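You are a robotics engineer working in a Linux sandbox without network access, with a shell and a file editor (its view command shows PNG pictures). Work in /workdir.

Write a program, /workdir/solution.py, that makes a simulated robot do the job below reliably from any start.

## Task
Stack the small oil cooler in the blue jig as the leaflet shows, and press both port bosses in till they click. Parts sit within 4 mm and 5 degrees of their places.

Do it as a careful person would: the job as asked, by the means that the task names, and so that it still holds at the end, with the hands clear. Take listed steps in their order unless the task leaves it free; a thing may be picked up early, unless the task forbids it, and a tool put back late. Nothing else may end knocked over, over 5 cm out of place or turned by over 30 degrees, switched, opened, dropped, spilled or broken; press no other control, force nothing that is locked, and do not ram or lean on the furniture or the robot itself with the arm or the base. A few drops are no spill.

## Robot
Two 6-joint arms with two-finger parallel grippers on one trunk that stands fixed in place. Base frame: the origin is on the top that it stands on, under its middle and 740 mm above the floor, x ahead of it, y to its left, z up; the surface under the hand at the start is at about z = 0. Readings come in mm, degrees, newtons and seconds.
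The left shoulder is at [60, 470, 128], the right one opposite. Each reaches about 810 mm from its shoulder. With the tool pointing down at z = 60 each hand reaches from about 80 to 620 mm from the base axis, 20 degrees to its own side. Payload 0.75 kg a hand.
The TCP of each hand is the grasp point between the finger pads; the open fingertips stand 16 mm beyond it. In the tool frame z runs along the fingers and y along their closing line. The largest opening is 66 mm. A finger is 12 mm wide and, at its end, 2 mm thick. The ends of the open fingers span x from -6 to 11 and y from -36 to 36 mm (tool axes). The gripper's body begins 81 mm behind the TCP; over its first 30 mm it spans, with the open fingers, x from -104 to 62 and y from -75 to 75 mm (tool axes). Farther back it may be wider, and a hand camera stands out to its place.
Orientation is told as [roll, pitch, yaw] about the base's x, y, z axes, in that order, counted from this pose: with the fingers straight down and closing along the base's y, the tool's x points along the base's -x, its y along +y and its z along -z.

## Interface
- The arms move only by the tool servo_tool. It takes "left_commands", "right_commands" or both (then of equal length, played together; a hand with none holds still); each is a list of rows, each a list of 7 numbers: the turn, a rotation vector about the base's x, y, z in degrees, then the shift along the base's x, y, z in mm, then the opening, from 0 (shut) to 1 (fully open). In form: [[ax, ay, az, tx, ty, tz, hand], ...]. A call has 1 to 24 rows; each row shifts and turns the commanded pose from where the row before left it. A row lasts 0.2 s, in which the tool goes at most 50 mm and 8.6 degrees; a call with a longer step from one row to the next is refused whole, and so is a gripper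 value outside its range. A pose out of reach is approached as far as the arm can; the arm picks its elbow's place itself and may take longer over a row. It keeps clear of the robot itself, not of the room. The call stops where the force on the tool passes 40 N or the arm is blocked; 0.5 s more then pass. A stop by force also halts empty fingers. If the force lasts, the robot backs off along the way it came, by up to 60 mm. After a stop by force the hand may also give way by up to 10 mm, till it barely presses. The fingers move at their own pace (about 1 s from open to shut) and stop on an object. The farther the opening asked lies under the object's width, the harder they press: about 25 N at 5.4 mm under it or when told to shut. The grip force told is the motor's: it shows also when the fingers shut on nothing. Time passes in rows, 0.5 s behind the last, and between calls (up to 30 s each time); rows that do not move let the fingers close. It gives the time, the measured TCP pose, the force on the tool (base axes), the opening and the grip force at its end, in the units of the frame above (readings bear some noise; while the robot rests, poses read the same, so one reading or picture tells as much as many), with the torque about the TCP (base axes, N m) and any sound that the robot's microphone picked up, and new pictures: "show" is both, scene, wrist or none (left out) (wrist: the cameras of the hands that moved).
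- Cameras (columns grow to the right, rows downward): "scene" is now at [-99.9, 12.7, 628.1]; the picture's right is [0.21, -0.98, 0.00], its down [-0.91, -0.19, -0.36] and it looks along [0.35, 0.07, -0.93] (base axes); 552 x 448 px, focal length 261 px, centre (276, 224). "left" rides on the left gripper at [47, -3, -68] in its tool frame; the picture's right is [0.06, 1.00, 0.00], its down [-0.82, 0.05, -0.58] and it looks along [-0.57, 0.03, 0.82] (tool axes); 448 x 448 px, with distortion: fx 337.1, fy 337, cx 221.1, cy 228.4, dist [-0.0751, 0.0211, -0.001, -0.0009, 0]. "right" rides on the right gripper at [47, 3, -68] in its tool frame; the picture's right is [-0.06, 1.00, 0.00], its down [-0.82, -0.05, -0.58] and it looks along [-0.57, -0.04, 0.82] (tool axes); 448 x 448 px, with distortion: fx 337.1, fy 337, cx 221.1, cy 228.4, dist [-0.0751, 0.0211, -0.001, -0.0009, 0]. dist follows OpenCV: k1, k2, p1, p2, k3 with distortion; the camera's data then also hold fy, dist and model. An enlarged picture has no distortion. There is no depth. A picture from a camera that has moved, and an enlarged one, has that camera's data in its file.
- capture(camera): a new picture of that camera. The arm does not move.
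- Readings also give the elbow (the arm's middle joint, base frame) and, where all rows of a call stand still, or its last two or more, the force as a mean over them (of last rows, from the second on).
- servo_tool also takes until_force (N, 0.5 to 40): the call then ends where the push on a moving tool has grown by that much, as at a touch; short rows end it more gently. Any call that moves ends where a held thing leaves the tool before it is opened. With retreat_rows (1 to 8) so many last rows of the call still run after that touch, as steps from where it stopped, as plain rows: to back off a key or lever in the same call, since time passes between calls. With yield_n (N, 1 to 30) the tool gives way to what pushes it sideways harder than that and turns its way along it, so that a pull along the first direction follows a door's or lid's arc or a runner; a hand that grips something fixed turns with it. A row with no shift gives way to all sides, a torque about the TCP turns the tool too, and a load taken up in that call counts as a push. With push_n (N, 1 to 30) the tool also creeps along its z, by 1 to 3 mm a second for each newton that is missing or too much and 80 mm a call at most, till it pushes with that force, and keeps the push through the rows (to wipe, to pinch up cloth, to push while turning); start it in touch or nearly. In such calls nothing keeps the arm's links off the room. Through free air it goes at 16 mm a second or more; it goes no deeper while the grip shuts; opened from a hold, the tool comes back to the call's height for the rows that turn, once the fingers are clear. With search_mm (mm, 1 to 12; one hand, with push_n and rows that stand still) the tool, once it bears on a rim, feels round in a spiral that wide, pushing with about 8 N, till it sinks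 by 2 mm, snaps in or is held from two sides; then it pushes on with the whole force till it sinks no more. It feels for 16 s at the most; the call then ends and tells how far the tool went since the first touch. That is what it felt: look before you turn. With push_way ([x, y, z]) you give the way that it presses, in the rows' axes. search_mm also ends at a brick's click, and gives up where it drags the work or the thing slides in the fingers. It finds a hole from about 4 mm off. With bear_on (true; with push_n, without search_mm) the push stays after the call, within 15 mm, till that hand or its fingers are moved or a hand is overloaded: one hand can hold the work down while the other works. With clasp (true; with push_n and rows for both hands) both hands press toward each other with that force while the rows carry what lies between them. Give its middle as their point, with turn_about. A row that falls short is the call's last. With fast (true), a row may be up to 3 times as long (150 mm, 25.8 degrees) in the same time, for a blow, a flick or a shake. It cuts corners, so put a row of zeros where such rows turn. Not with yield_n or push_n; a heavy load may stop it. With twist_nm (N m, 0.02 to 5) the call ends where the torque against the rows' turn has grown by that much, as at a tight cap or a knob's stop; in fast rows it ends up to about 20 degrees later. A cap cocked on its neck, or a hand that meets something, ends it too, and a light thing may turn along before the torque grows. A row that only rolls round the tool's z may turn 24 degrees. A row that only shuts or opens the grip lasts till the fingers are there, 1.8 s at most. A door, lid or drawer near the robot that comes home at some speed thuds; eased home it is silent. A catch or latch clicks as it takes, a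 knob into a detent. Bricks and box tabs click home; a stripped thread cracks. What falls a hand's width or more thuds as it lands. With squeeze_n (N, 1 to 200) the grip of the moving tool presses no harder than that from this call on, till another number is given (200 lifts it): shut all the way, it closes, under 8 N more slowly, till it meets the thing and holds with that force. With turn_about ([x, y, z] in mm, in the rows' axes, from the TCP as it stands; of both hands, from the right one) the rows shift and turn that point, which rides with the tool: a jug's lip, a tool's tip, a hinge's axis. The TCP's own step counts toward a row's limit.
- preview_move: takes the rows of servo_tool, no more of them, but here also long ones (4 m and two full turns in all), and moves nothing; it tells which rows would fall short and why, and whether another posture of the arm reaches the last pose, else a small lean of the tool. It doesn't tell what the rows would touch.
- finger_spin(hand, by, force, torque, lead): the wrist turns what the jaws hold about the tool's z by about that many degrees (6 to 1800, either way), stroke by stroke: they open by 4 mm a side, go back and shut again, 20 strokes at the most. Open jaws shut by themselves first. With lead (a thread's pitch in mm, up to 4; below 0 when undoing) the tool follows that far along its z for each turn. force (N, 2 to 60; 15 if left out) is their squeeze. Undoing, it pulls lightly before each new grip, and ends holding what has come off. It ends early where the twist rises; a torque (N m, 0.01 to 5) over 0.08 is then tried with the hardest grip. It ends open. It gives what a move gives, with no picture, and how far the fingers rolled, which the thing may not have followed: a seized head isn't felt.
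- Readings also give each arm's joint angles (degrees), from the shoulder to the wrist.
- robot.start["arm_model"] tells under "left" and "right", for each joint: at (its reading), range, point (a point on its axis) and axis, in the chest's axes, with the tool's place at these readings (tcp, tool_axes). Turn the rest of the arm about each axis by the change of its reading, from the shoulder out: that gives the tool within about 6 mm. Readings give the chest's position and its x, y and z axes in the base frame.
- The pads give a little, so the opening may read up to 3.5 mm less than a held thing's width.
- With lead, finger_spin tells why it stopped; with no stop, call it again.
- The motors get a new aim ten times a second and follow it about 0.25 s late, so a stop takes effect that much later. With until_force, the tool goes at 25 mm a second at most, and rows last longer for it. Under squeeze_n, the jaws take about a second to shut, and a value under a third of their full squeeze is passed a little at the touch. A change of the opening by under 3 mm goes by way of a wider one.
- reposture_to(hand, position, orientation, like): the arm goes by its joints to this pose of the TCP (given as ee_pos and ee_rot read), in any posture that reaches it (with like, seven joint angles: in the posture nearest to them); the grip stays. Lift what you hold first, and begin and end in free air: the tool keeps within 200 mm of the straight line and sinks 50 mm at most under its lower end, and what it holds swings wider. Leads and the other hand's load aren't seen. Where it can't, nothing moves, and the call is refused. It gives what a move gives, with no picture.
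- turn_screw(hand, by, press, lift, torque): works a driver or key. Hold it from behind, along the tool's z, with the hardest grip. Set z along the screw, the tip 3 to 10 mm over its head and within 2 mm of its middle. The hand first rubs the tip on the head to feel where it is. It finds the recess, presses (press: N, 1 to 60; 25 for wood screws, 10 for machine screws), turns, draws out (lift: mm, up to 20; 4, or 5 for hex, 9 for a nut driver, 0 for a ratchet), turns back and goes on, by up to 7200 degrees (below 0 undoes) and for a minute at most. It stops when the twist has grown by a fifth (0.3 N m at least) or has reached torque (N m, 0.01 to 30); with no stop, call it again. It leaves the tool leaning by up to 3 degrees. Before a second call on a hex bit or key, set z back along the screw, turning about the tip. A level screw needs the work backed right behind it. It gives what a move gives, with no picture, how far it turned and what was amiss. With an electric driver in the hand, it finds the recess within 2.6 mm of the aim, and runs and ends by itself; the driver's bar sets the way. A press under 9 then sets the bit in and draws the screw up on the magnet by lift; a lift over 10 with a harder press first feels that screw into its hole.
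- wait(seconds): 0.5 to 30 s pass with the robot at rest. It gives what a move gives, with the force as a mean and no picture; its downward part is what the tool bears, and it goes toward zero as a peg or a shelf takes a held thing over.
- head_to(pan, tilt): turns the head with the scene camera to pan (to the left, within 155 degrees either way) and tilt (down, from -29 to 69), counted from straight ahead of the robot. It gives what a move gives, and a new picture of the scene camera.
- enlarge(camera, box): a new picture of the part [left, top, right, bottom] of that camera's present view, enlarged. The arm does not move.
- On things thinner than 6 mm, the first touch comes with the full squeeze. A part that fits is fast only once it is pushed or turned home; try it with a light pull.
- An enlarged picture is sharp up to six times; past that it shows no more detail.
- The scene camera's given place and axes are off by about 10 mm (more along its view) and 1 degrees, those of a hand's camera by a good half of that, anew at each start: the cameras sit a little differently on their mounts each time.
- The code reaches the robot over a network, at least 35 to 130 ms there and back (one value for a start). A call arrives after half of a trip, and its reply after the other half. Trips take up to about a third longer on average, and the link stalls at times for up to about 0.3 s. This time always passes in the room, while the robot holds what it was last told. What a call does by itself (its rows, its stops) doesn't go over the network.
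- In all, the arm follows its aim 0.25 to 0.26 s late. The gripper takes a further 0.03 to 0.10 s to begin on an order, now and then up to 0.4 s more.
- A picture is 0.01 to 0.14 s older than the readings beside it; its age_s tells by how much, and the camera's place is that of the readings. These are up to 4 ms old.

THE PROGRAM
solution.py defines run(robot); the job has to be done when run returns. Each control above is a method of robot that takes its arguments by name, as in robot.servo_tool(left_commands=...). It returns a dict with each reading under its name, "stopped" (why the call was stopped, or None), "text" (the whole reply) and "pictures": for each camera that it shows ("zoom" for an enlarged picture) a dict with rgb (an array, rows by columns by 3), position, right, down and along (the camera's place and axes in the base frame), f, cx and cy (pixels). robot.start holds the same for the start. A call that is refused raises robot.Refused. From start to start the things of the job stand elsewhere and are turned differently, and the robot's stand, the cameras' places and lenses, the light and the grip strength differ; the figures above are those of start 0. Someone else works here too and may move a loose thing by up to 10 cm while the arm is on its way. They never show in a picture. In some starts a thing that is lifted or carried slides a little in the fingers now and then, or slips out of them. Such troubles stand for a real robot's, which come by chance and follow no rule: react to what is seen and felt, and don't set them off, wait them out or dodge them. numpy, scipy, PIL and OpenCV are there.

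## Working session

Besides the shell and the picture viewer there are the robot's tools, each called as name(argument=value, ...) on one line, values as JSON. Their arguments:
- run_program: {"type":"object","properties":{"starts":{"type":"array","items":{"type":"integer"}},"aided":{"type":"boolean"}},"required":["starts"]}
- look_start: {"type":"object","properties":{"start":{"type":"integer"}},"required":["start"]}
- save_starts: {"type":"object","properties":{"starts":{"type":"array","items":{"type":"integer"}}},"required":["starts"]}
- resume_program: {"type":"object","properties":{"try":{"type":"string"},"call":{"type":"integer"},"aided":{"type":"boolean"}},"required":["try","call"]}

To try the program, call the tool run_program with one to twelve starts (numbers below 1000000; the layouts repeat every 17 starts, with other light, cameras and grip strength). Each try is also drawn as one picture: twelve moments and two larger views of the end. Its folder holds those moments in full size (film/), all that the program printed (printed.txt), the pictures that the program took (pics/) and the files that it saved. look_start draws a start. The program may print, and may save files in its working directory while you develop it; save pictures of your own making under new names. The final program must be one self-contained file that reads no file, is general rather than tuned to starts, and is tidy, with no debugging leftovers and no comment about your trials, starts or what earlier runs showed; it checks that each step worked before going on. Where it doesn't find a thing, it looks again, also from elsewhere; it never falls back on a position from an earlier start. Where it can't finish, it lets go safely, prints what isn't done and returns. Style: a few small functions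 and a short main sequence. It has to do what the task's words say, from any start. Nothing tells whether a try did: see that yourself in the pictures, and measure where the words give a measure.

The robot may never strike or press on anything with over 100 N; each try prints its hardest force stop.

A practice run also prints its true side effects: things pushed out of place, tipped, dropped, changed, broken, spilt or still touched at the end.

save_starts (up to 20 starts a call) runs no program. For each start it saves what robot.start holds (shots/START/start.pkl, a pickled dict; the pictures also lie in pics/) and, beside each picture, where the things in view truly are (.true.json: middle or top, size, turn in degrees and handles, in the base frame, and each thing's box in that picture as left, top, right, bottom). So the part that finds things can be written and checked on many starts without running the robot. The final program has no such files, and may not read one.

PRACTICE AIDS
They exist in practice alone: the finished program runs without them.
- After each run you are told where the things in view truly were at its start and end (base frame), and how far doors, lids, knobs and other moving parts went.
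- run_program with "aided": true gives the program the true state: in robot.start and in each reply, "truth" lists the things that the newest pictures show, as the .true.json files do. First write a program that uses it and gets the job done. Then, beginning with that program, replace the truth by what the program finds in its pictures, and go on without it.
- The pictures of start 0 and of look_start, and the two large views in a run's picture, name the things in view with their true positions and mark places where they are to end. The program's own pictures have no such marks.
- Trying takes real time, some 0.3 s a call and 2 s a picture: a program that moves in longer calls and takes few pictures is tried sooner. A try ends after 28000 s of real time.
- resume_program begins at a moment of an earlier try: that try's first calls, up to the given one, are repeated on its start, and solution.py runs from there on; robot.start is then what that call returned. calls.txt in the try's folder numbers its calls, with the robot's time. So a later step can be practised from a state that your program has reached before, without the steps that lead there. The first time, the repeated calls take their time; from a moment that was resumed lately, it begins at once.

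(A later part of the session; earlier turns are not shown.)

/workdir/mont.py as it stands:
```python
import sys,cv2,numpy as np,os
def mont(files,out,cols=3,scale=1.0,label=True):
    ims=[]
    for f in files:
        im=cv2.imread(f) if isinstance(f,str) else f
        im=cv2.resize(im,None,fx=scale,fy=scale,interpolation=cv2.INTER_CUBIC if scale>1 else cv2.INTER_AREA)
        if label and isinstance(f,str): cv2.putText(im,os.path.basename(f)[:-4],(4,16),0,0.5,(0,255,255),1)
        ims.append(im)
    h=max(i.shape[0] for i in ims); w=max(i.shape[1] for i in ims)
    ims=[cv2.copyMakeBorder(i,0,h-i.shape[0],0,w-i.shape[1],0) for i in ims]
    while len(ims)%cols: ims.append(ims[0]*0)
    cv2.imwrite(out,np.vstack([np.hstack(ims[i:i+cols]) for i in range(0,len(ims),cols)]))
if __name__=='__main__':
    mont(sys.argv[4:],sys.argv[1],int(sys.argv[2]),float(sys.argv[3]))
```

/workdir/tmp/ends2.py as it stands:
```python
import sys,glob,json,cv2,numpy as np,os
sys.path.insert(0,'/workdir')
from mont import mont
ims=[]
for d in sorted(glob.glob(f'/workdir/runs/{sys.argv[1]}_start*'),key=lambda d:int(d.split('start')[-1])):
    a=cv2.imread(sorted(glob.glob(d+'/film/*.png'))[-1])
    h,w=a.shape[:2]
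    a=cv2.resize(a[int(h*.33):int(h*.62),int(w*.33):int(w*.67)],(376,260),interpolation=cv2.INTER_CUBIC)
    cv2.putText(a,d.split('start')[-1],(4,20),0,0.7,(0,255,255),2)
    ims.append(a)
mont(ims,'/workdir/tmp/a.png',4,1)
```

run_program(starts=[198,202,203,204,205,206,207,208,209,210,211,212])

```text
start 198: the program ran to its end; ended at 1012 s after 713 calls; force stops 0; side effects: none; picture: runs/061_start198/film.png
truly, at the start (base frame, mm): lower tank middle [58.0, 283.0, 15.0], turned -164.0 degrees; flat tube middle [209.0, 366.0, 64.0], turned -89.0 degrees; flat tube middle [209.0, 336.0, 64.0], turned -89.0 degrees; flat tube middle [209.0, 306.0, 64.0], turned -89.0 degrees; flat tube middle [210.0, 276.0, 64.0], turned -89.0 degrees; flat tube middle [210.0, 246.0, 64.0], turned -89.0 degrees; flat tube middle [210.0, 216.0, 64.0], turned -89.0 degrees; side plate middle [208.0, 394.0, 64.0], turned -89.0 degrees; side plate middle [211.0, 184.0, 64.0], turned -89.0 degrees; fin strip middle [232.0, -198.0, 46.0], turned -101.0 degrees; fin strip middle [226.0, -228.0, 46.0], turned -101.0 degrees; fin strip middle [220.0, -257.0, 46.0], turned -101.0 degrees; fin strip middle [214.0, -286.0, 46.0], turned -101.0 degrees; fin strip middle [208.0, -316.0, 46.0], turned -101.0 degrees; fin strip middle [202.0, -345.0, 46.0], turned -101.0 degrees; fin strip middle [197.0, -375.0, 46.0], turned -101.0 degrees
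truly, at the end (base frame, mm): lower tank middle [120.0, -1.0, 25.0], turned -90.0 degrees; flat tube middle [120.0, 47.0, 76.0], turned -90.0 degrees; flat tube middle [119.0, 28.0, 76.0], turned -90.0 degrees; flat tube middle [119.0, 9.0, 76.0], turned -90.0 degrees; flat tube middle [120.0, -10.0, 76.0], turned -90.0 degrees; flat tube middle [120.0, -29.0, 76.0], turned -90.0 degrees; flat tube middle [120.0, -48.0, 76.0], turned -90.0 degrees; side plate middle [120.0, 64.0, 76.0], turned 90.0 degrees; side plate middle [120.0, -65.0, 76.0], turned -90.0 degrees; fin strip middle [120.0, 57.0, 80.0], turned -90.0 degrees; fin strip middle [119.0, 38.0, 80.0], turned -90.0 degrees; fin strip middle [119.0, 18.0, 80.0], turned -90.0 degrees; fin strip middle [120.0, -1.0, 80.0], turned -90.0 degrees; fin strip middle [120.0, -20.0, 80.0], turned -90.0 degrees; fin strip middle [119.0, -39.0, 80.0], turned -89.0 degrees; fin strip middle [118.0, -57.0, 80.0], turned 90.0 degrees
The cooler is stacked, and both bosses have clicked in.

start 202: the program ran to its end; ended at 1060 s after 752 calls; force stops 0; side effects: none; picture: runs/061_start202/film.png
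truly, at the start (base frame, mm): lower tank middle [93.0, 170.0, 15.0], turned -146.0 degrees; flat tube middle [301.0, 382.0, 64.0], turned -86.0 degrees; flat tube middle [303.0, 352.0, 64.0], turned -86.0 degrees; flat tube middle [305.0, 322.0, 64.0], turned -86.0 degrees; flat tube middle [307.0, 292.0, 64.0], turned -86.0 degrees; flat tube middle [309.0, 262.0, 64.0], turned -86.0 degrees; flat tube middle [311.0, 232.0, 64.0], turned -86.0 degrees; side plate middle [299.0, 409.0, 64.0], turned -86.0 degrees; side plate middle [313.0, 200.0, 64.0], turned -86.0 degrees; fin strip middle [267.0, -176.0, 46.0], turned -77.0 degrees; fin strip middle [274.0, -206.0, 46.0], turned -77.0 degrees; fin strip middle [280.0, -235.0, 46.0], turned -77.0 degrees; fin strip middle [287.0, -264.0, 46.0], turned -77.0 degrees; fin strip middle [293.0, -293.0, 46.0], turned -77.0 degrees; fin strip middle [300.0, -323.0, 46.0], turned -77.0 degrees; fin strip middle [306.0, -352.0, 46.0], turned -77.0 degrees
truly, at the end (base frame, mm): lower tank middle [170.0, -1.0, 25.0], turned -90.0 degrees; flat tube middle [169.0, 47.0, 76.0], turned -90.0 degrees; flat tube middle [170.0, 28.0, 76.0], turned -90.0 degrees; flat tube middle [169.0, 9.0, 76.0], turned -90.0 degrees; flat tube middle [170.0, -10.0, 76.0], turned -90.0 degrees; flat tube middle [169.0, -29.0, 76.0], turned -90.0 degrees; flat tube middle [170.0, -48.0, 76.0], turned -90.0 degrees; side plate middle [169.0, 64.0, 76.0], turned -90.0 degrees; fin strip middle [169.0, 57.0, 80.0], turned 90.0 degrees; fin strip middle [169.0, 37.0, 80.0], turned -90.0 degrees; fin strip middle [169.0, 19.0, 80.0], turned -90.0 degrees; fin strip middle [170.0, -1.0, 80.0], turned -90.0 degrees; fin strip middle [169.0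, -19.0, 80.0], turned -90.0 degrees; fin strip middle [168.0, -38.0, 80.0], turned -90.0 degrees; fin strip middle [169.0, -57.0, 80.0], turned -90.0 degrees; header plate middle [170.0, 0.0, 127.0], turned 90.0 degrees
The cooler is stacked, and both bosses have clicked in.

start 203: the program ran to its end; ended at 1124 s after 834 calls; force stops 0; side effects: none; picture: runs/061_start203/film.png
truly, at the start (base frame, mm): lower tank middle [77.0, 314.0, 15.0], turned -45.0 degrees; flat tube middle [237.0, 316.0, 64.0], turned -95.0 degrees; flat tube middle [234.0, 286.0, 64.0], turned -95.0 degrees; flat tube middle [231.0, 256.0, 64.0], turned -95.0 degrees; flat tube middle [229.0, 226.0, 64.0], turned -95.0 degrees; flat tube middle [226.0, 196.0, 64.0], turned -95.0 degrees; flat tube middle [223.0, 166.0, 64.0], turned -95.0 degrees; side plate middle [239.0, 344.0, 64.0], turned -95.0 degrees; side plate middle [220.0, 134.0, 64.0], turned -95.0 degrees; fin strip middle [304.0, -136.0, 46.0], turned -106.0 degrees; fin strip middle [295.0, -165.0, 46.0], turned -106.0 degrees; fin strip middle [287.0, -194.0, 46.0], turned -106.0 degrees; fin strip middle [278.0, -223.0, 46.0], turned -106.0 degrees; fin strip middle [270.0, -251.0, 46.0], turned -106.0 degrees; fin strip middle [261.0, -280.0, 46.0], turned -106.0 degrees; fin strip middle [253.0, -309.0, 46.0], turned -106.0 degrees
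truly, at the end (base frame, mm): lower tank middle [170.0, -50.0, 25.0], turned 90.0 degrees; flat tube middle [170.0, -78.0, 76.0], turned -90.0 degrees; flat tube middle [170.0, -59.0, 76.0], turned -90.0 degrees; flat tube middle [170.0, -2.0, 76.0], turned -90.0 degrees; flat tube middle [170.0, -21.0, 76.0], turned -90.0 degrees; flat tube middle [170.0, -40.0, 76.0], turned -90.0 degrees; flat tube middle [169.0, -97.0, 76.0], turned -90.0 degrees; side plate middle [170.0, 15.0, 76.0], turned -90.0 degrees; side plate middle [169.0, -114.0, 76.0], turned -90.0 degrees; fin strip middle [169.0, 7.0, 80.0], turned -90.0 degrees; fin strip middle [170.0, -12.0, 80.0], turned -90.0 degrees; fin strip middle [170.0, -31.0, 80.0], turned -90.0 degrees; fin strip middle [169.0, -50.0, 80.0], turned -91.0 degrees; fin strip middle [169.0, -69.0, 80.0], turned -91.0 degrees; fin strip middle [169.0, -88.0, 80.0], turned -90.0 degrees; fin strip middle [169.0, -107.0, 80.0], turned -90.0 degrees
Trying again: the right hand gets no view of the boss 1.
The cooler is stacked, and both bosses have clicked in.

start 204: the program ran to its end; ended at 1084 s after 899 calls; force stops 0; side effects: none; picture: runs/061_start204/film.png
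truly, at the start (base frame, mm): lower tank middle [97.0, 307.0, 15.0], turned 78.0 degrees; flat tube middle [250.0, 270.0, 64.0], turned -75.0 degrees; flat tube middle [258.0, 241.0, 64.0], turned -75.0 degrees; flat tube middle [266.0, 212.0, 64.0], turned -75.0 degrees; flat tube middle [274.0, 183.0, 64.0], turned -75.0 degrees; flat tube middle [281.0, 154.0, 64.0], turned -75.0 degrees; flat tube middle [289.0, 125.0, 64.0], turned -75.0 degrees; side plate middle [243.0, 297.0, 64.0], turned -75.0 degrees; side plate middle [297.0, 94.0, 64.0], turned -75.0 degrees; fin strip middle [293.0, -88.0, 46.0], turned -90.0 degrees; fin strip middle [293.0, -118.0, 46.0], turned -90.0 degrees; fin strip middle [293.0, -148.0, 46.0], turned -90.0 degrees; fin strip middle [293.0, -178.0, 46.0], turned -90.0 degrees; fin strip middle [293.0, -208.0, 46.0], turned -90.0 degrees; fin strip middle [293.0, -238.0, 46.0], turned -90.0 degrees; fin strip middle [293.0, -268.0, 46.0], turned -90.0 degrees
truly, at the end (base frame, mm): lower tank middle [170.0, 0.0, 25.0], turned 90.0 degrees; flat tube middle [170.0, 47.0, 76.0], turned -90.0 degrees; flat tube middle [170.0, 28.0, 76.0], turned -90.0 degrees; flat tube middle [170.0, 9.0, 76.0], turned -90.0 degrees; flat tube middle [170.0, -10.0, 76.0], turned -90.0 degrees; flat tube middle [170.0, -29.0, 76.0], turned -90.0 degrees; flat tube middle [170.0, -48.0, 76.0], turned -90.0 degrees; side plate middle [170.0, 64.0, 76.0], turned -90.0 degrees; fin strip middle [169.0, 57.0, 80.0], turned -90.0 degrees; fin strip middle [169.0, 37.0, 80.0], turned -90.0 degrees; fin strip middle [170.0, 19.0, 80.0], turned -90.0 degrees; fin strip middle [169.0, 0.0, 80.0], turned -90.0 degrees; fin strip middle [170.0,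 -19.0, 80.0], turned -90.0 degrees; fin strip middle [169.0, -39.0, 80.0], turned -90.0 degrees; fin strip middle [169.0, -57.0, 80.0], turned -90.0 degrees; header plate middle [170.0, -1.0, 127.0], turned 90.0 degrees
The cooler is stacked, and both bosses have clicked in.

start 205: the program ran to its end; ended at 1519 s after 1122 calls; force stops 0; side effects: none; picture: runs/061_start205/film.png
truly, at the start (base frame, mm): lower tank middle [185.0, 330.0, 15.0], turned 83.0 degrees; flat tube middle [315.0, 312.0, 64.0], turned -97.0 degrees; flat tube middle [311.0, 282.0, 64.0], turned -97.0 degrees; flat tube middle [308.0, 252.0, 64.0], turned -97.0 degrees; flat tube middle [304.0, 223.0, 64.0], turned -97.0 degrees; flat tube middle [301.0, 193.0, 64.0], turned -97.0 degrees; flat tube middle [298.0, 163.0, 64.0], turned -97.0 degrees; side plate middle [318.0, 340.0, 64.0], turned -97.0 degrees; side plate middle [294.0, 131.0, 64.0], turned -97.0 degrees; fin strip middle [312.0, -209.0, 46.0], turned -92.0 degrees; fin strip middle [311.0, -239.0, 46.0], turned -92.0 degrees; fin strip middle [310.0, -269.0, 46.0], turned -92.0 degrees; fin strip middle [308.0, -299.0, 46.0], turned -92.0 degrees; fin strip middle [307.0, -329.0, 46.0], turned -92.0 degrees; fin strip middle [306.0, -359.0, 46.0], turned -92.0 degrees; fin strip middle [305.0, -389.0, 46.0], turned -92.0 degrees
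truly, at the end (base frame, mm): lower tank middle [170.0, 0.0, 25.0], turned 90.0 degrees; flat tube middle [171.0, 46.0, 76.0], turned -90.0 degrees; flat tube middle [170.0, 27.0, 76.0], turned -90.0 degrees; flat tube middle [170.0, 8.0, 76.0], turned -90.0 degrees; flat tube middle [170.0, -11.0, 76.0], turned -90.0 degrees; flat tube middle [170.0, -30.0, 76.0], turned -90.0 degrees; flat tube middle [170.0, -49.0, 76.0], turned -90.0 degrees; side plate middle [171.0, 63.0, 76.0], turned -90.0 degrees; fin strip middle [170.0, 36.0, 80.0], turned -90.0 degrees; fin strip middle [171.0, 17.0, 80.0], turned -90.0 degrees; fin strip middle [169.0, -2.0, 80.0], turned -90.0 degrees; fin strip middle [171.0, -21.0, 80.0], turned -90.0 degrees; fin strip middle [170.0, -40.0, 80.0], turned -90.0 degrees; fin strip middle [170.0, -59.0, 80.0], turned -90.0 degrees; fin strip middle [171.0, 55.0, 80.0], turned -90.0 degrees; header plate middle [171.0, -4.0, 127.0], turned 90.0 degrees
Trying again: the boss 2 does not go in.
The cooler is stacked, and both bosses have clicked in.

start 206: the program ran to its end; ended at 1151 s after 819 calls; force stops 0; side effects: none; picture: runs/061_start206/film.png
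truly, at the start (base frame, mm): lower tank middle [13.0, 155.0, 15.0], turned 177.0 degrees; flat tube middle [160.0, 310.0, 64.0], turned -90.0 degrees; flat tube middle [160.0, 280.0, 64.0], turned -90.0 degrees; flat tube middle [160.0, 250.0, 64.0], turned -90.0 degrees; flat tube middle [161.0, 220.0, 64.0], turned -90.0 degrees; flat tube middle [161.0, 190.0, 64.0], turned -90.0 degrees; flat tube middle [161.0, 160.0, 64.0], turned -90.0 degrees; side plate middle [160.0, 338.0, 64.0], turned -90.0 degrees; side plate middle [161.0, 128.0, 64.0], turned -90.0 degrees; fin strip middle [215.0, -284.0, 46.0], turned -93.0 degrees; fin strip middle [213.0, -314.0, 46.0], turned -93.0 degrees; fin strip middle [212.0, -344.0, 46.0], turned -93.0 degrees; fin strip middle [210.0, -374.0, 46.0], turned -93.0 degrees; fin strip middle [209.0, -404.0, 46.0], turned -93.0 degrees; fin strip middle [207.0, -434.0, 46.0], turned -93.0 degrees; fin strip middle [205.0, -464.0, 46.0], turned -93.0 degrees
truly, at the end (base frame, mm): lower tank middle [120.0, -49.0, 25.0], turned -90.0 degrees; flat tube middle [120.0, -2.0, 76.0], turned -90.0 degrees; flat tube middle [120.0, -21.0, 76.0], turned -90.0 degrees; flat tube middle [120.0, -40.0, 76.0], turned -90.0 degrees; flat tube middle [120.0, -59.0, 76.0], turned -90.0 degrees; flat tube middle [120.0, -78.0, 76.0], turned -90.0 degrees; flat tube middle [120.0, -97.0, 76.0], turned -90.0 degrees; side plate middle [120.0, 15.0, 76.0], turned -90.0 degrees; fin strip middle [119.0, 8.0, 80.0], turned -90.0 degrees; fin strip middle [120.0, -11.0, 80.0], turned -90.0 degrees; fin strip middle [119.0, -30.0, 80.0], turned -90.0 degrees; fin strip middle [120.0, -49.0, 80.0], turned -90.0 degrees; fin strip middle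 [120.0, -69.0, 80.0], turned 90.0 degrees; fin strip middle [120.0, -88.0, 80.0], turned 90.0 degrees; fin strip middle [120.0, -107.0, 80.0], turned 89.0 degrees; header plate middle [120.0, -49.0, 127.0], turned -90.0 degrees
The cooler is stacked, and both bosses have clicked in.

start 207: the program ran to its end; ended at 1019 s after 759 calls; force stops 0; side effects: none; picture: runs/061_start207/film.png
truly, at the start (base frame, mm): lower tank middle [56.0, 172.0, 15.0], turned -119.0 degrees; flat tube middle [261.0, 309.0, 64.0], turned -81.0 degrees; flat tube middle [265.0, 280.0, 64.0], turned -81.0 degrees; flat tube middle [270.0, 250.0, 64.0], turned -81.0 degrees; flat tube middle [275.0, 221.0, 64.0], turned -81.0 degrees; flat tube middle [280.0, 191.0, 64.0], turned -81.0 degrees; flat tube middle [284.0, 161.0, 64.0], turned -81.0 degrees; side plate middle [256.0, 337.0, 64.0], turned -81.0 degrees; side plate middle [289.0, 130.0, 64.0], turned -81.0 degrees; fin strip middle [248.0, -191.0, 46.0], turned -88.0 degrees; fin strip middle [249.0, -221.0, 46.0], turned -88.0 degrees; fin strip middle [250.0, -251.0, 46.0], turned -88.0 degrees; fin strip middle [251.0, -281.0, 46.0], turned -88.0 degrees; fin strip middle [252.0, -311.0, 46.0], turned -88.0 degrees; fin strip middle [253.0, -341.0, 46.0], turned -88.0 degrees; fin strip middle [255.0, -371.0, 46.0], turned -88.0 degrees
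truly, at the end (base frame, mm): lower tank middle [169.0, -1.0, 25.0], turned -90.0 degrees; flat tube middle [169.0, 47.0, 76.0], turned -90.0 degrees; flat tube middle [169.0, 28.0, 76.0], turned -90.0 degrees; flat tube middle [170.0, 9.0, 76.0], turned -90.0 degrees; flat tube middle [169.0, -10.0, 76.0], turned -90.0 degrees; flat tube middle [169.0, -29.0, 76.0], turned -90.0 degrees; flat tube middle [169.0, -48.0, 76.0], turned -90.0 degrees; side plate middle [169.0, 64.0, 76.0], turned -90.0 degrees; fin strip middle [170.0, 56.0, 80.0], turned 90.0 degrees; fin strip middle [169.0, 38.0, 80.0], turned -90.0 degrees; fin strip middle [170.0, 19.0, 80.0], turned -90.0 degrees; fin strip middle [170.0, 0.0, 80.0], turned -90.0 degrees; fin strip middle [169.0, -20.0, 80.0], turned -90.0 degrees; fin strip middle [169.0, -39.0, 80.0], turned -90.0 degrees; fin strip middle [169.0, -58.0, 80.0], turned -90.0 degrees; header plate middle [169.0, -1.0, 127.0], turned 90.0 degrees
The cooler is stacked, and both bosses have clicked in.

start 208: the program ran to its end; ended at 1157 s after 751 calls; force stops 0; side effects: none; picture: runs/061_start208/film.png
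truly, at the start (base frame, mm): lower tank middle [47.0, 275.0, 15.0], turned -92.0 degrees; flat tube middle [214.0, 340.0, 64.0], turned -93.0 degrees; flat tube middle [212.0, 310.0, 64.0], turned -93.0 degrees; flat tube middle [211.0, 280.0, 64.0], turned -93.0 degrees; flat tube middle [209.0, 250.0, 64.0], turned -93.0 degrees; flat tube middle [208.0, 220.0, 64.0], turned -93.0 degrees; flat tube middle [207.0, 190.0, 64.0], turned -93.0 degrees; side plate middle [215.0, 368.0, 64.0], turned -93.0 degrees; side plate middle [205.0, 158.0, 64.0], turned -93.0 degrees; fin strip middle [178.0, -243.0, 46.0], turned -78.0 degrees; fin strip middle [185.0, -272.0, 46.0], turned -78.0 degrees; fin strip middle [191.0, -301.0, 46.0], turned -78.0 degrees; fin strip middle [197.0, -331.0, 46.0], turned -78.0 degrees; fin strip middle [204.0, -360.0, 46.0], turned -78.0 degrees; fin strip middle [210.0, -389.0, 46.0], turned -78.0 degrees; fin strip middle [217.0, -419.0, 46.0], turned -78.0 degrees
truly, at the end (base frame, mm): lower tank middle [120.0, -51.0, 25.0], turned -90.0 degrees; flat tube middle [119.0, -79.0, 76.0], turned -90.0 degrees; flat tube middle [119.0, -60.0, 76.0], turned -90.0 degrees; flat tube middle [119.0, -3.0, 76.0], turned -90.0 degrees; flat tube middle [119.0, -22.0, 76.0], turned -90.0 degrees; flat tube middle [119.0, -41.0, 76.0], turned -90.0 degrees; flat tube middle [119.0, -98.0, 76.0], turned -90.0 degrees; side plate middle [119.0, 14.0, 76.0], turned 90.0 degrees; fin strip middle [119.0, 6.0, 80.0], turned -90.0 degrees; fin strip middle [119.0, -13.0, 80.0], turned -90.0 degrees; fin strip middle [119.0, -31.0, 80.0], turned -90.0 degrees; fin strip middle [118.0, -50.0, 80.0], turned -90.0 degrees; fin strip middle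 [118.0, -70.0, 80.0], turned 90.0 degrees; fin strip middle [118.0, -108.0, 80.0], turned -90.0 degrees; fin strip middle [118.0, -89.0, 80.0], turned 90.0 degrees; header plate middle [119.0, -50.0, 127.0], turned -90.0 degrees
The cooler is stacked, and both bosses have clicked in.

start 209: the program ran to its end; ended at 1193 s after 846 calls; force stops 0; side effects: none; picture: runs/061_start209/film.png
truly, at the start (base frame, mm): lower tank middle [19.0, 176.0, 15.0], turned -94.0 degrees; flat tube middle [246.0, 346.0, 64.0], turned -90.0 degrees; flat tube middle [245.0, 316.0, 64.0], turned -90.0 degrees; flat tube middle [245.0, 286.0, 64.0], turned -90.0 degrees; flat tube middle [245.0, 256.0, 64.0], turned -90.0 degrees; flat tube middle [245.0, 226.0, 64.0], turned -90.0 degrees; flat tube middle [245.0, 196.0, 64.0], turned -90.0 degrees; side plate middle [246.0, 374.0, 64.0], turned -90.0 degrees; side plate middle [245.0, 164.0, 64.0], turned -90.0 degrees; fin strip middle [244.0, -212.0, 46.0], turned -70.0 degrees; fin strip middle [254.0, -240.0, 46.0], turned -70.0 degrees; fin strip middle [264.0, -268.0, 46.0], turned -70.0 degrees; fin strip middle [275.0, -296.0, 46.0], turned -70.0 degrees; fin strip middle [285.0, -324.0, 46.0], turned -70.0 degrees; fin strip middle [296.0, -352.0, 46.0], turned -70.0 degrees; fin strip middle [306.0, -381.0, 46.0], turned -70.0 degrees
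truly, at the end (base frame, mm): lower tank middle [170.0, -1.0, 25.0], turned -90.0 degrees; flat tube middle [170.0, 47.0, 76.0], turned -90.0 degrees; flat tube middle [170.0, 28.0, 76.0], turned -90.0 degrees; flat tube middle [169.0, 9.0, 76.0], turned -90.0 degrees; flat tube middle [169.0, -10.0, 76.0], turned -90.0 degrees; flat tube middle [170.0, -29.0, 76.0], turned -90.0 degrees; flat tube middle [170.0, -48.0, 76.0], turned -90.0 degrees; side plate middle [169.0, 64.0, 76.0], turned -90.0 degrees; side plate middle [170.0, -65.0, 76.0], turned -90.0 degrees; fin strip middle [171.0, 37.0, 80.0], turned -90.0 degrees; fin strip middle [169.0, 18.0, 80.0], turned -90.0 degrees; fin strip middle [169.0, -1.0, 80.0], turned -90.0 degrees; fin strip middle [170.0, -19.0, 80.0], turned -90.0 degrees; fin strip middle [170.0, -39.0, 80.0], turned -90.0 degrees; fin strip middle [170.0, -58.0, 80.0], turned -90.0 degrees; fin strip middle [169.0, 57.0, 80.0], turned -90.0 degrees
Trying again: the right hand does not see the upper tank where it was.
The cooler is stacked, and both bosses have clicked in.

start 210: the program ran to its end; ended at 1100 s after 763 calls; force stops 0; side effects: none; picture: runs/061_start210/film.png
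truly, at the start (base frame, mm): lower tank middle [85.0, 286.0, 15.0], turned -84.0 degrees; flat tube middle [249.0, 332.0, 64.0], turned -103.0 degrees; flat tube middle [243.0, 303.0, 64.0], turned -103.0 degrees; flat tube middle [236.0, 274.0, 64.0], turned -103.0 degrees; flat tube middle [229.0, 244.0, 64.0], turned -103.0 degrees; flat tube middle [223.0, 215.0, 64.0], turned -103.0 degrees; flat tube middle [216.0, 186.0, 64.0], turned -103.0 degrees; side plate middle [255.0, 359.0, 64.0], turned -103.0 degrees; side plate middle [209.0, 155.0, 64.0], turned -103.0 degrees; fin strip middle [227.0, -201.0, 46.0], turned -98.0 degrees; fin strip middle [223.0, -230.0, 46.0], turned -98.0 degrees; fin strip middle [219.0, -260.0, 46.0], turned -98.0 degrees; fin strip middle [215.0, -290.0, 46.0], turned -98.0 degrees; fin strip middle [211.0, -320.0, 46.0], turned -98.0 degrees; fin strip middle [207.0, -349.0, 46.0], turned -98.0 degrees; fin strip middle [203.0, -379.0, 46.0], turned -98.0 degrees
truly, at the end (base frame, mm): lower tank middle [120.0, -51.0, 25.0], turned -90.0 degrees; flat tube middle [120.0, -79.0, 76.0], turned -90.0 degrees; flat tube middle [120.0, -60.0, 76.0], turned -90.0 degrees; flat tube middle [120.0, -3.0, 76.0], turned -90.0 degrees; flat tube middle [120.0, -22.0, 76.0], turned -90.0 degrees; flat tube middle [120.0, -41.0, 76.0], turned -90.0 degrees; flat tube middle [120.0, -98.0, 76.0], turned -90.0 degrees; side plate middle [120.0, 14.0, 76.0], turned -90.0 degrees; side plate middle [120.0, -115.0, 76.0], turned -90.0 degrees; fin strip middle [120.0, 6.0, 80.0], turned -90.0 degrees; fin strip middle [121.0, -13.0, 80.0], turned -90.0 degrees; fin strip middle [121.0, -32.0, 80.0], turned -90.0 degrees; fin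 strip middle [120.0, -51.0, 80.0], turned -90.0 degrees; fin strip middle [120.0, -70.0, 80.0], turned -90.0 degrees; fin strip middle [119.0, -89.0, 80.0], turned -90.0 degrees; fin strip middle [121.0, -108.0, 80.0], turned -90.0 degrees
Trying again: the left hand does not see the boss 1 where it was.
The cooler is stacked, and both bosses have clicked in.

start 211: the program ran to its end; ended at 1149 s after 804 calls; force stops 0; side effects: none; picture: runs/061_start211/film.png
truly, at the start (base frame, mm): lower tank middle [16.0, 249.0, 15.0], turned -105.0 degrees; flat tube middle [241.0, 416.0, 64.0], turned -85.0 degrees; flat tube middle [244.0, 386.0, 64.0], turned -85.0 degrees; flat tube middle [247.0, 356.0, 64.0], turned -85.0 degrees; flat tube middle [250.0, 326.0, 64.0], turned -85.0 degrees; flat tube middle [253.0, 296.0, 64.0], turned -85.0 degrees; flat tube middle [255.0, 266.0, 64.0], turned -85.0 degrees; side plate middle [239.0, 442.0, 64.0], turned -85.0 degrees; side plate middle [258.0, 234.0, 64.0], turned -85.0 degrees; fin strip middle [299.0, -74.0, 46.0], turned -98.0 degrees; fin strip middle [294.0, -103.0, 46.0], turned -98.0 degrees; fin strip middle [290.0, -133.0, 46.0], turned -98.0 degrees; fin strip middle [286.0, -163.0, 46.0], turned -98.0 degrees; fin strip middle [282.0, -192.0, 46.0], turned -98.0 degrees; fin strip middle [277.0, -222.0, 46.0], turned -98.0 degrees; fin strip middle [273.0, -252.0, 46.0], turned -98.0 degrees
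truly, at the end (base frame, mm): lower tank middle [170.0, 50.0, 25.0], turned -90.0 degrees; flat tube middle [170.0, 97.0, 76.0], turned -90.0 degrees; flat tube middle [170.0, 78.0, 76.0], turned -90.0 degrees; flat tube middle [170.0, 59.0, 76.0], turned -90.0 degrees; flat tube middle [170.0, 40.0, 76.0], turned -90.0 degrees; flat tube middle [170.0, 21.0, 76.0], turned -90.0 degrees; flat tube middle [170.0, 2.0, 76.0], turned -90.0 degrees; side plate middle [170.0, 114.0, 76.0], turned -90.0 degrees; fin strip middle [170.0, 107.0, 80.0], turned -90.0 degrees; fin strip middle [170.0, 69.0, 80.0], turned -90.0 degrees; fin strip middle [169.0, 50.0, 80.0], turned -90.0 degrees; fin strip middle [169.0, 31.0, 80.0], turned -90.0 degrees; fin strip middle [169.0, 12.0, 80.0], turned -90.0 degrees; fin strip middle [170.0, -7.0, 80.0], turned -90.0 degrees; fin strip middle [170.0, 88.0, 80.0], turned 90.0 degrees; header plate middle [169.0, 49.0, 127.0], turned 90.0 degrees
Trying again: the left arm did not get there: stopped in row 10 (left hand): the held thing left the tool; the commanded pose is now the measured one.
The cooler is stacked, and both bosses have clicked in.

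start 212: the program ran to its end; ended at 1121 s after 792 calls; force stops 0; side effects: none; picture: runs/061_start212/film.png
truly, at the start (base frame, mm): lower tank middle [82.0, 213.0, 15.0], turned -21.0 degrees; flat tube middle [304.0, 291.0, 64.0], turned -92.0 degrees; flat tube middle [303.0, 261.0, 64.0], turned -92.0 degrees; flat tube middle [302.0, 231.0, 64.0], turned -92.0 degrees; flat tube middle [301.0, 202.0, 64.0], turned -92.0 degrees; flat tube middle [299.0, 172.0, 64.0], turned -92.0 degrees; flat tube middle [298.0, 142.0, 64.0], turned -92.0 degrees; side plate middle [305.0, 319.0, 64.0], turned -92.0 degrees; side plate middle [297.0, 110.0, 64.0], turned -92.0 degrees; fin strip middle [317.0, -162.0, 46.0], turned -93.0 degrees; fin strip middle [316.0, -192.0, 46.0], turned -93.0 degrees; fin strip middle [314.0, -222.0, 46.0], turned -93.0 degrees; fin strip middle [313.0, -252.0, 46.0], turned -93.0 degrees; fin strip middle [311.0, -282.0, 46.0], turned -93.0 degrees; fin strip middle [310.0, -312.0, 46.0], turned -93.0 degrees; fin strip middle [308.0, -342.0, 46.0], turned -93.0 degrees
truly, at the end (base frame, mm): lower tank middle [170.0, -1.0, 25.0], turned -90.0 degrees; flat tube middle [170.0, 47.0, 76.0], turned -90.0 degrees; flat tube middle [170.0, 28.0, 76.0], turned -90.0 degrees; flat tube middle [170.0, 9.0, 76.0], turned -90.0 degrees; flat tube middle [170.0, -10.0, 76.0], turned -90.0 degrees; flat tube middle [170.0, -29.0, 76.0], turned -90.0 degrees; flat tube middle [170.0, -48.0, 76.0], turned -90.0 degrees; side plate middle [170.0, 64.0, 76.0], turned -90.0 degrees; fin strip middle [171.0, 57.0, 80.0], turned 90.0 degrees; fin strip middle [170.0, 37.0, 80.0], turned -90.0 degrees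; fin strip middle [170.0, 18.0, 80.0], turned -90.0 degrees; fin strip middle [170.0, -1.0, 80.0], turned -90.0 degrees; fin strip middle [170.0, -20.0, 80.0], turned -90.0 degrees; fin strip middle [169.0, -39.0, 80.0], turned -90.0 degrees; fin strip middle [169.0, -58.0, 80.0], turned -90.0 degrees; header plate middle [170.0, 0.0, 127.0], turned 90.0 degrees
Trying again: the right hand gets no view of the boss 2.
Trying again: the left hand does not see the boss 1 where it was.
The cooler is stacked, and both bosses have clicked in.
```

```bash
cd /workdir; cmp solution.py runs/061_start212/solution.py && echo same; python3 tmp/ends2.py 061; cp tmp/a.png tmp/e061.png
python3 - <<'E'
import glob,cv2,sys,os
sys.path.insert(0,'/workdir')
from mont import mont
for s in (205,211):
    print(s,[os.path.basename(p) for p in sorted(glob.glob(f'/workdir/runs/061_start{s}/pics/*_scene.png'))])
def pics(s): return sorted(glob.glob(f'/workdir/runs/061_start{s}/pics/*.png'),key=lambda p:int(os.path.basename(p).split('_')[0]))
a=pics(205); b=pics(211)
i=[k for k,p in enumerate(b) if p.endswith('_scene.png')][-1]
mont(a[-4:]+b[i-2:i+2],'/workdir/tmp/b.png',4,0.9)
E
```

```text
same
205 ['000_scene.png', '008_scene.png', '1060_scene.png']
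211 ['000_scene.png', '008_scene.png', '109_scene.png']
```

View /workdir/tmp/e061.png

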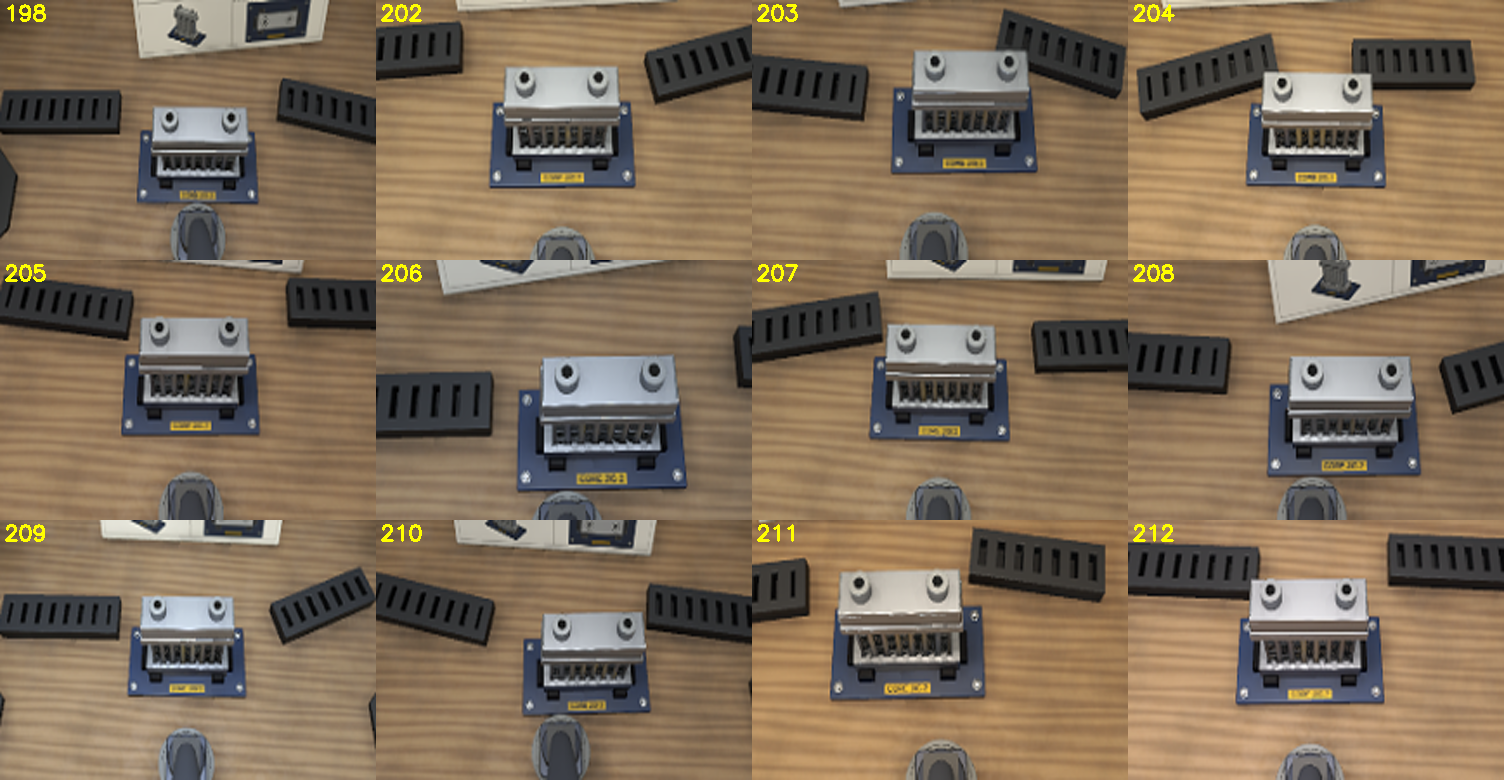

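View /workdir/tmp/b.png

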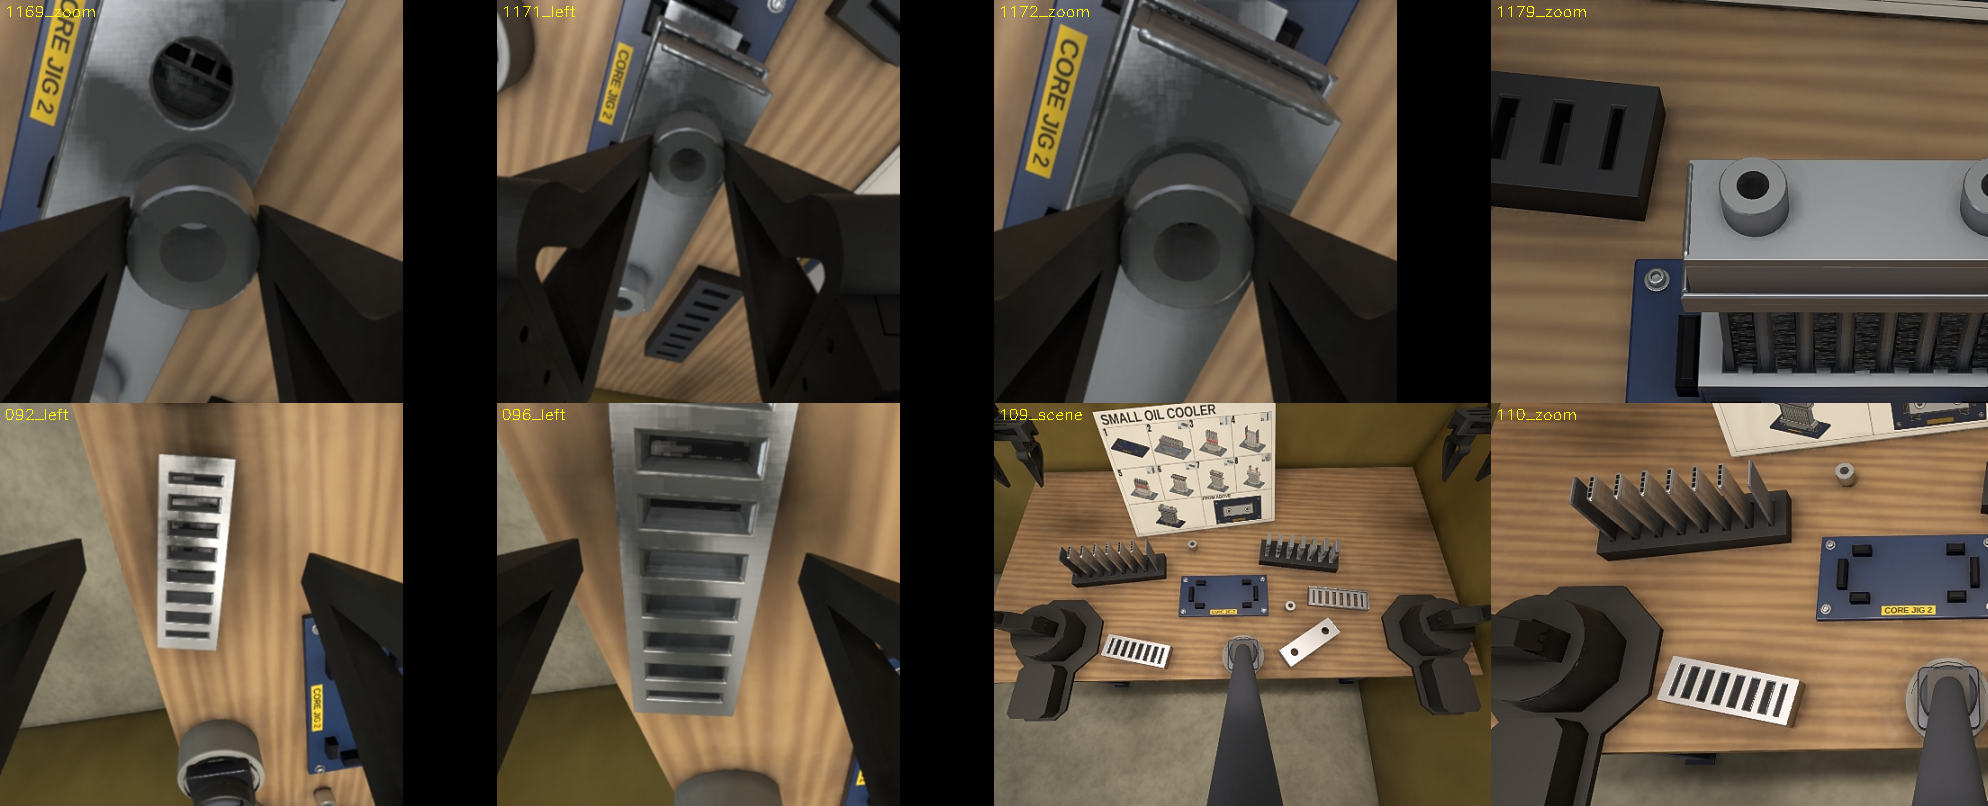

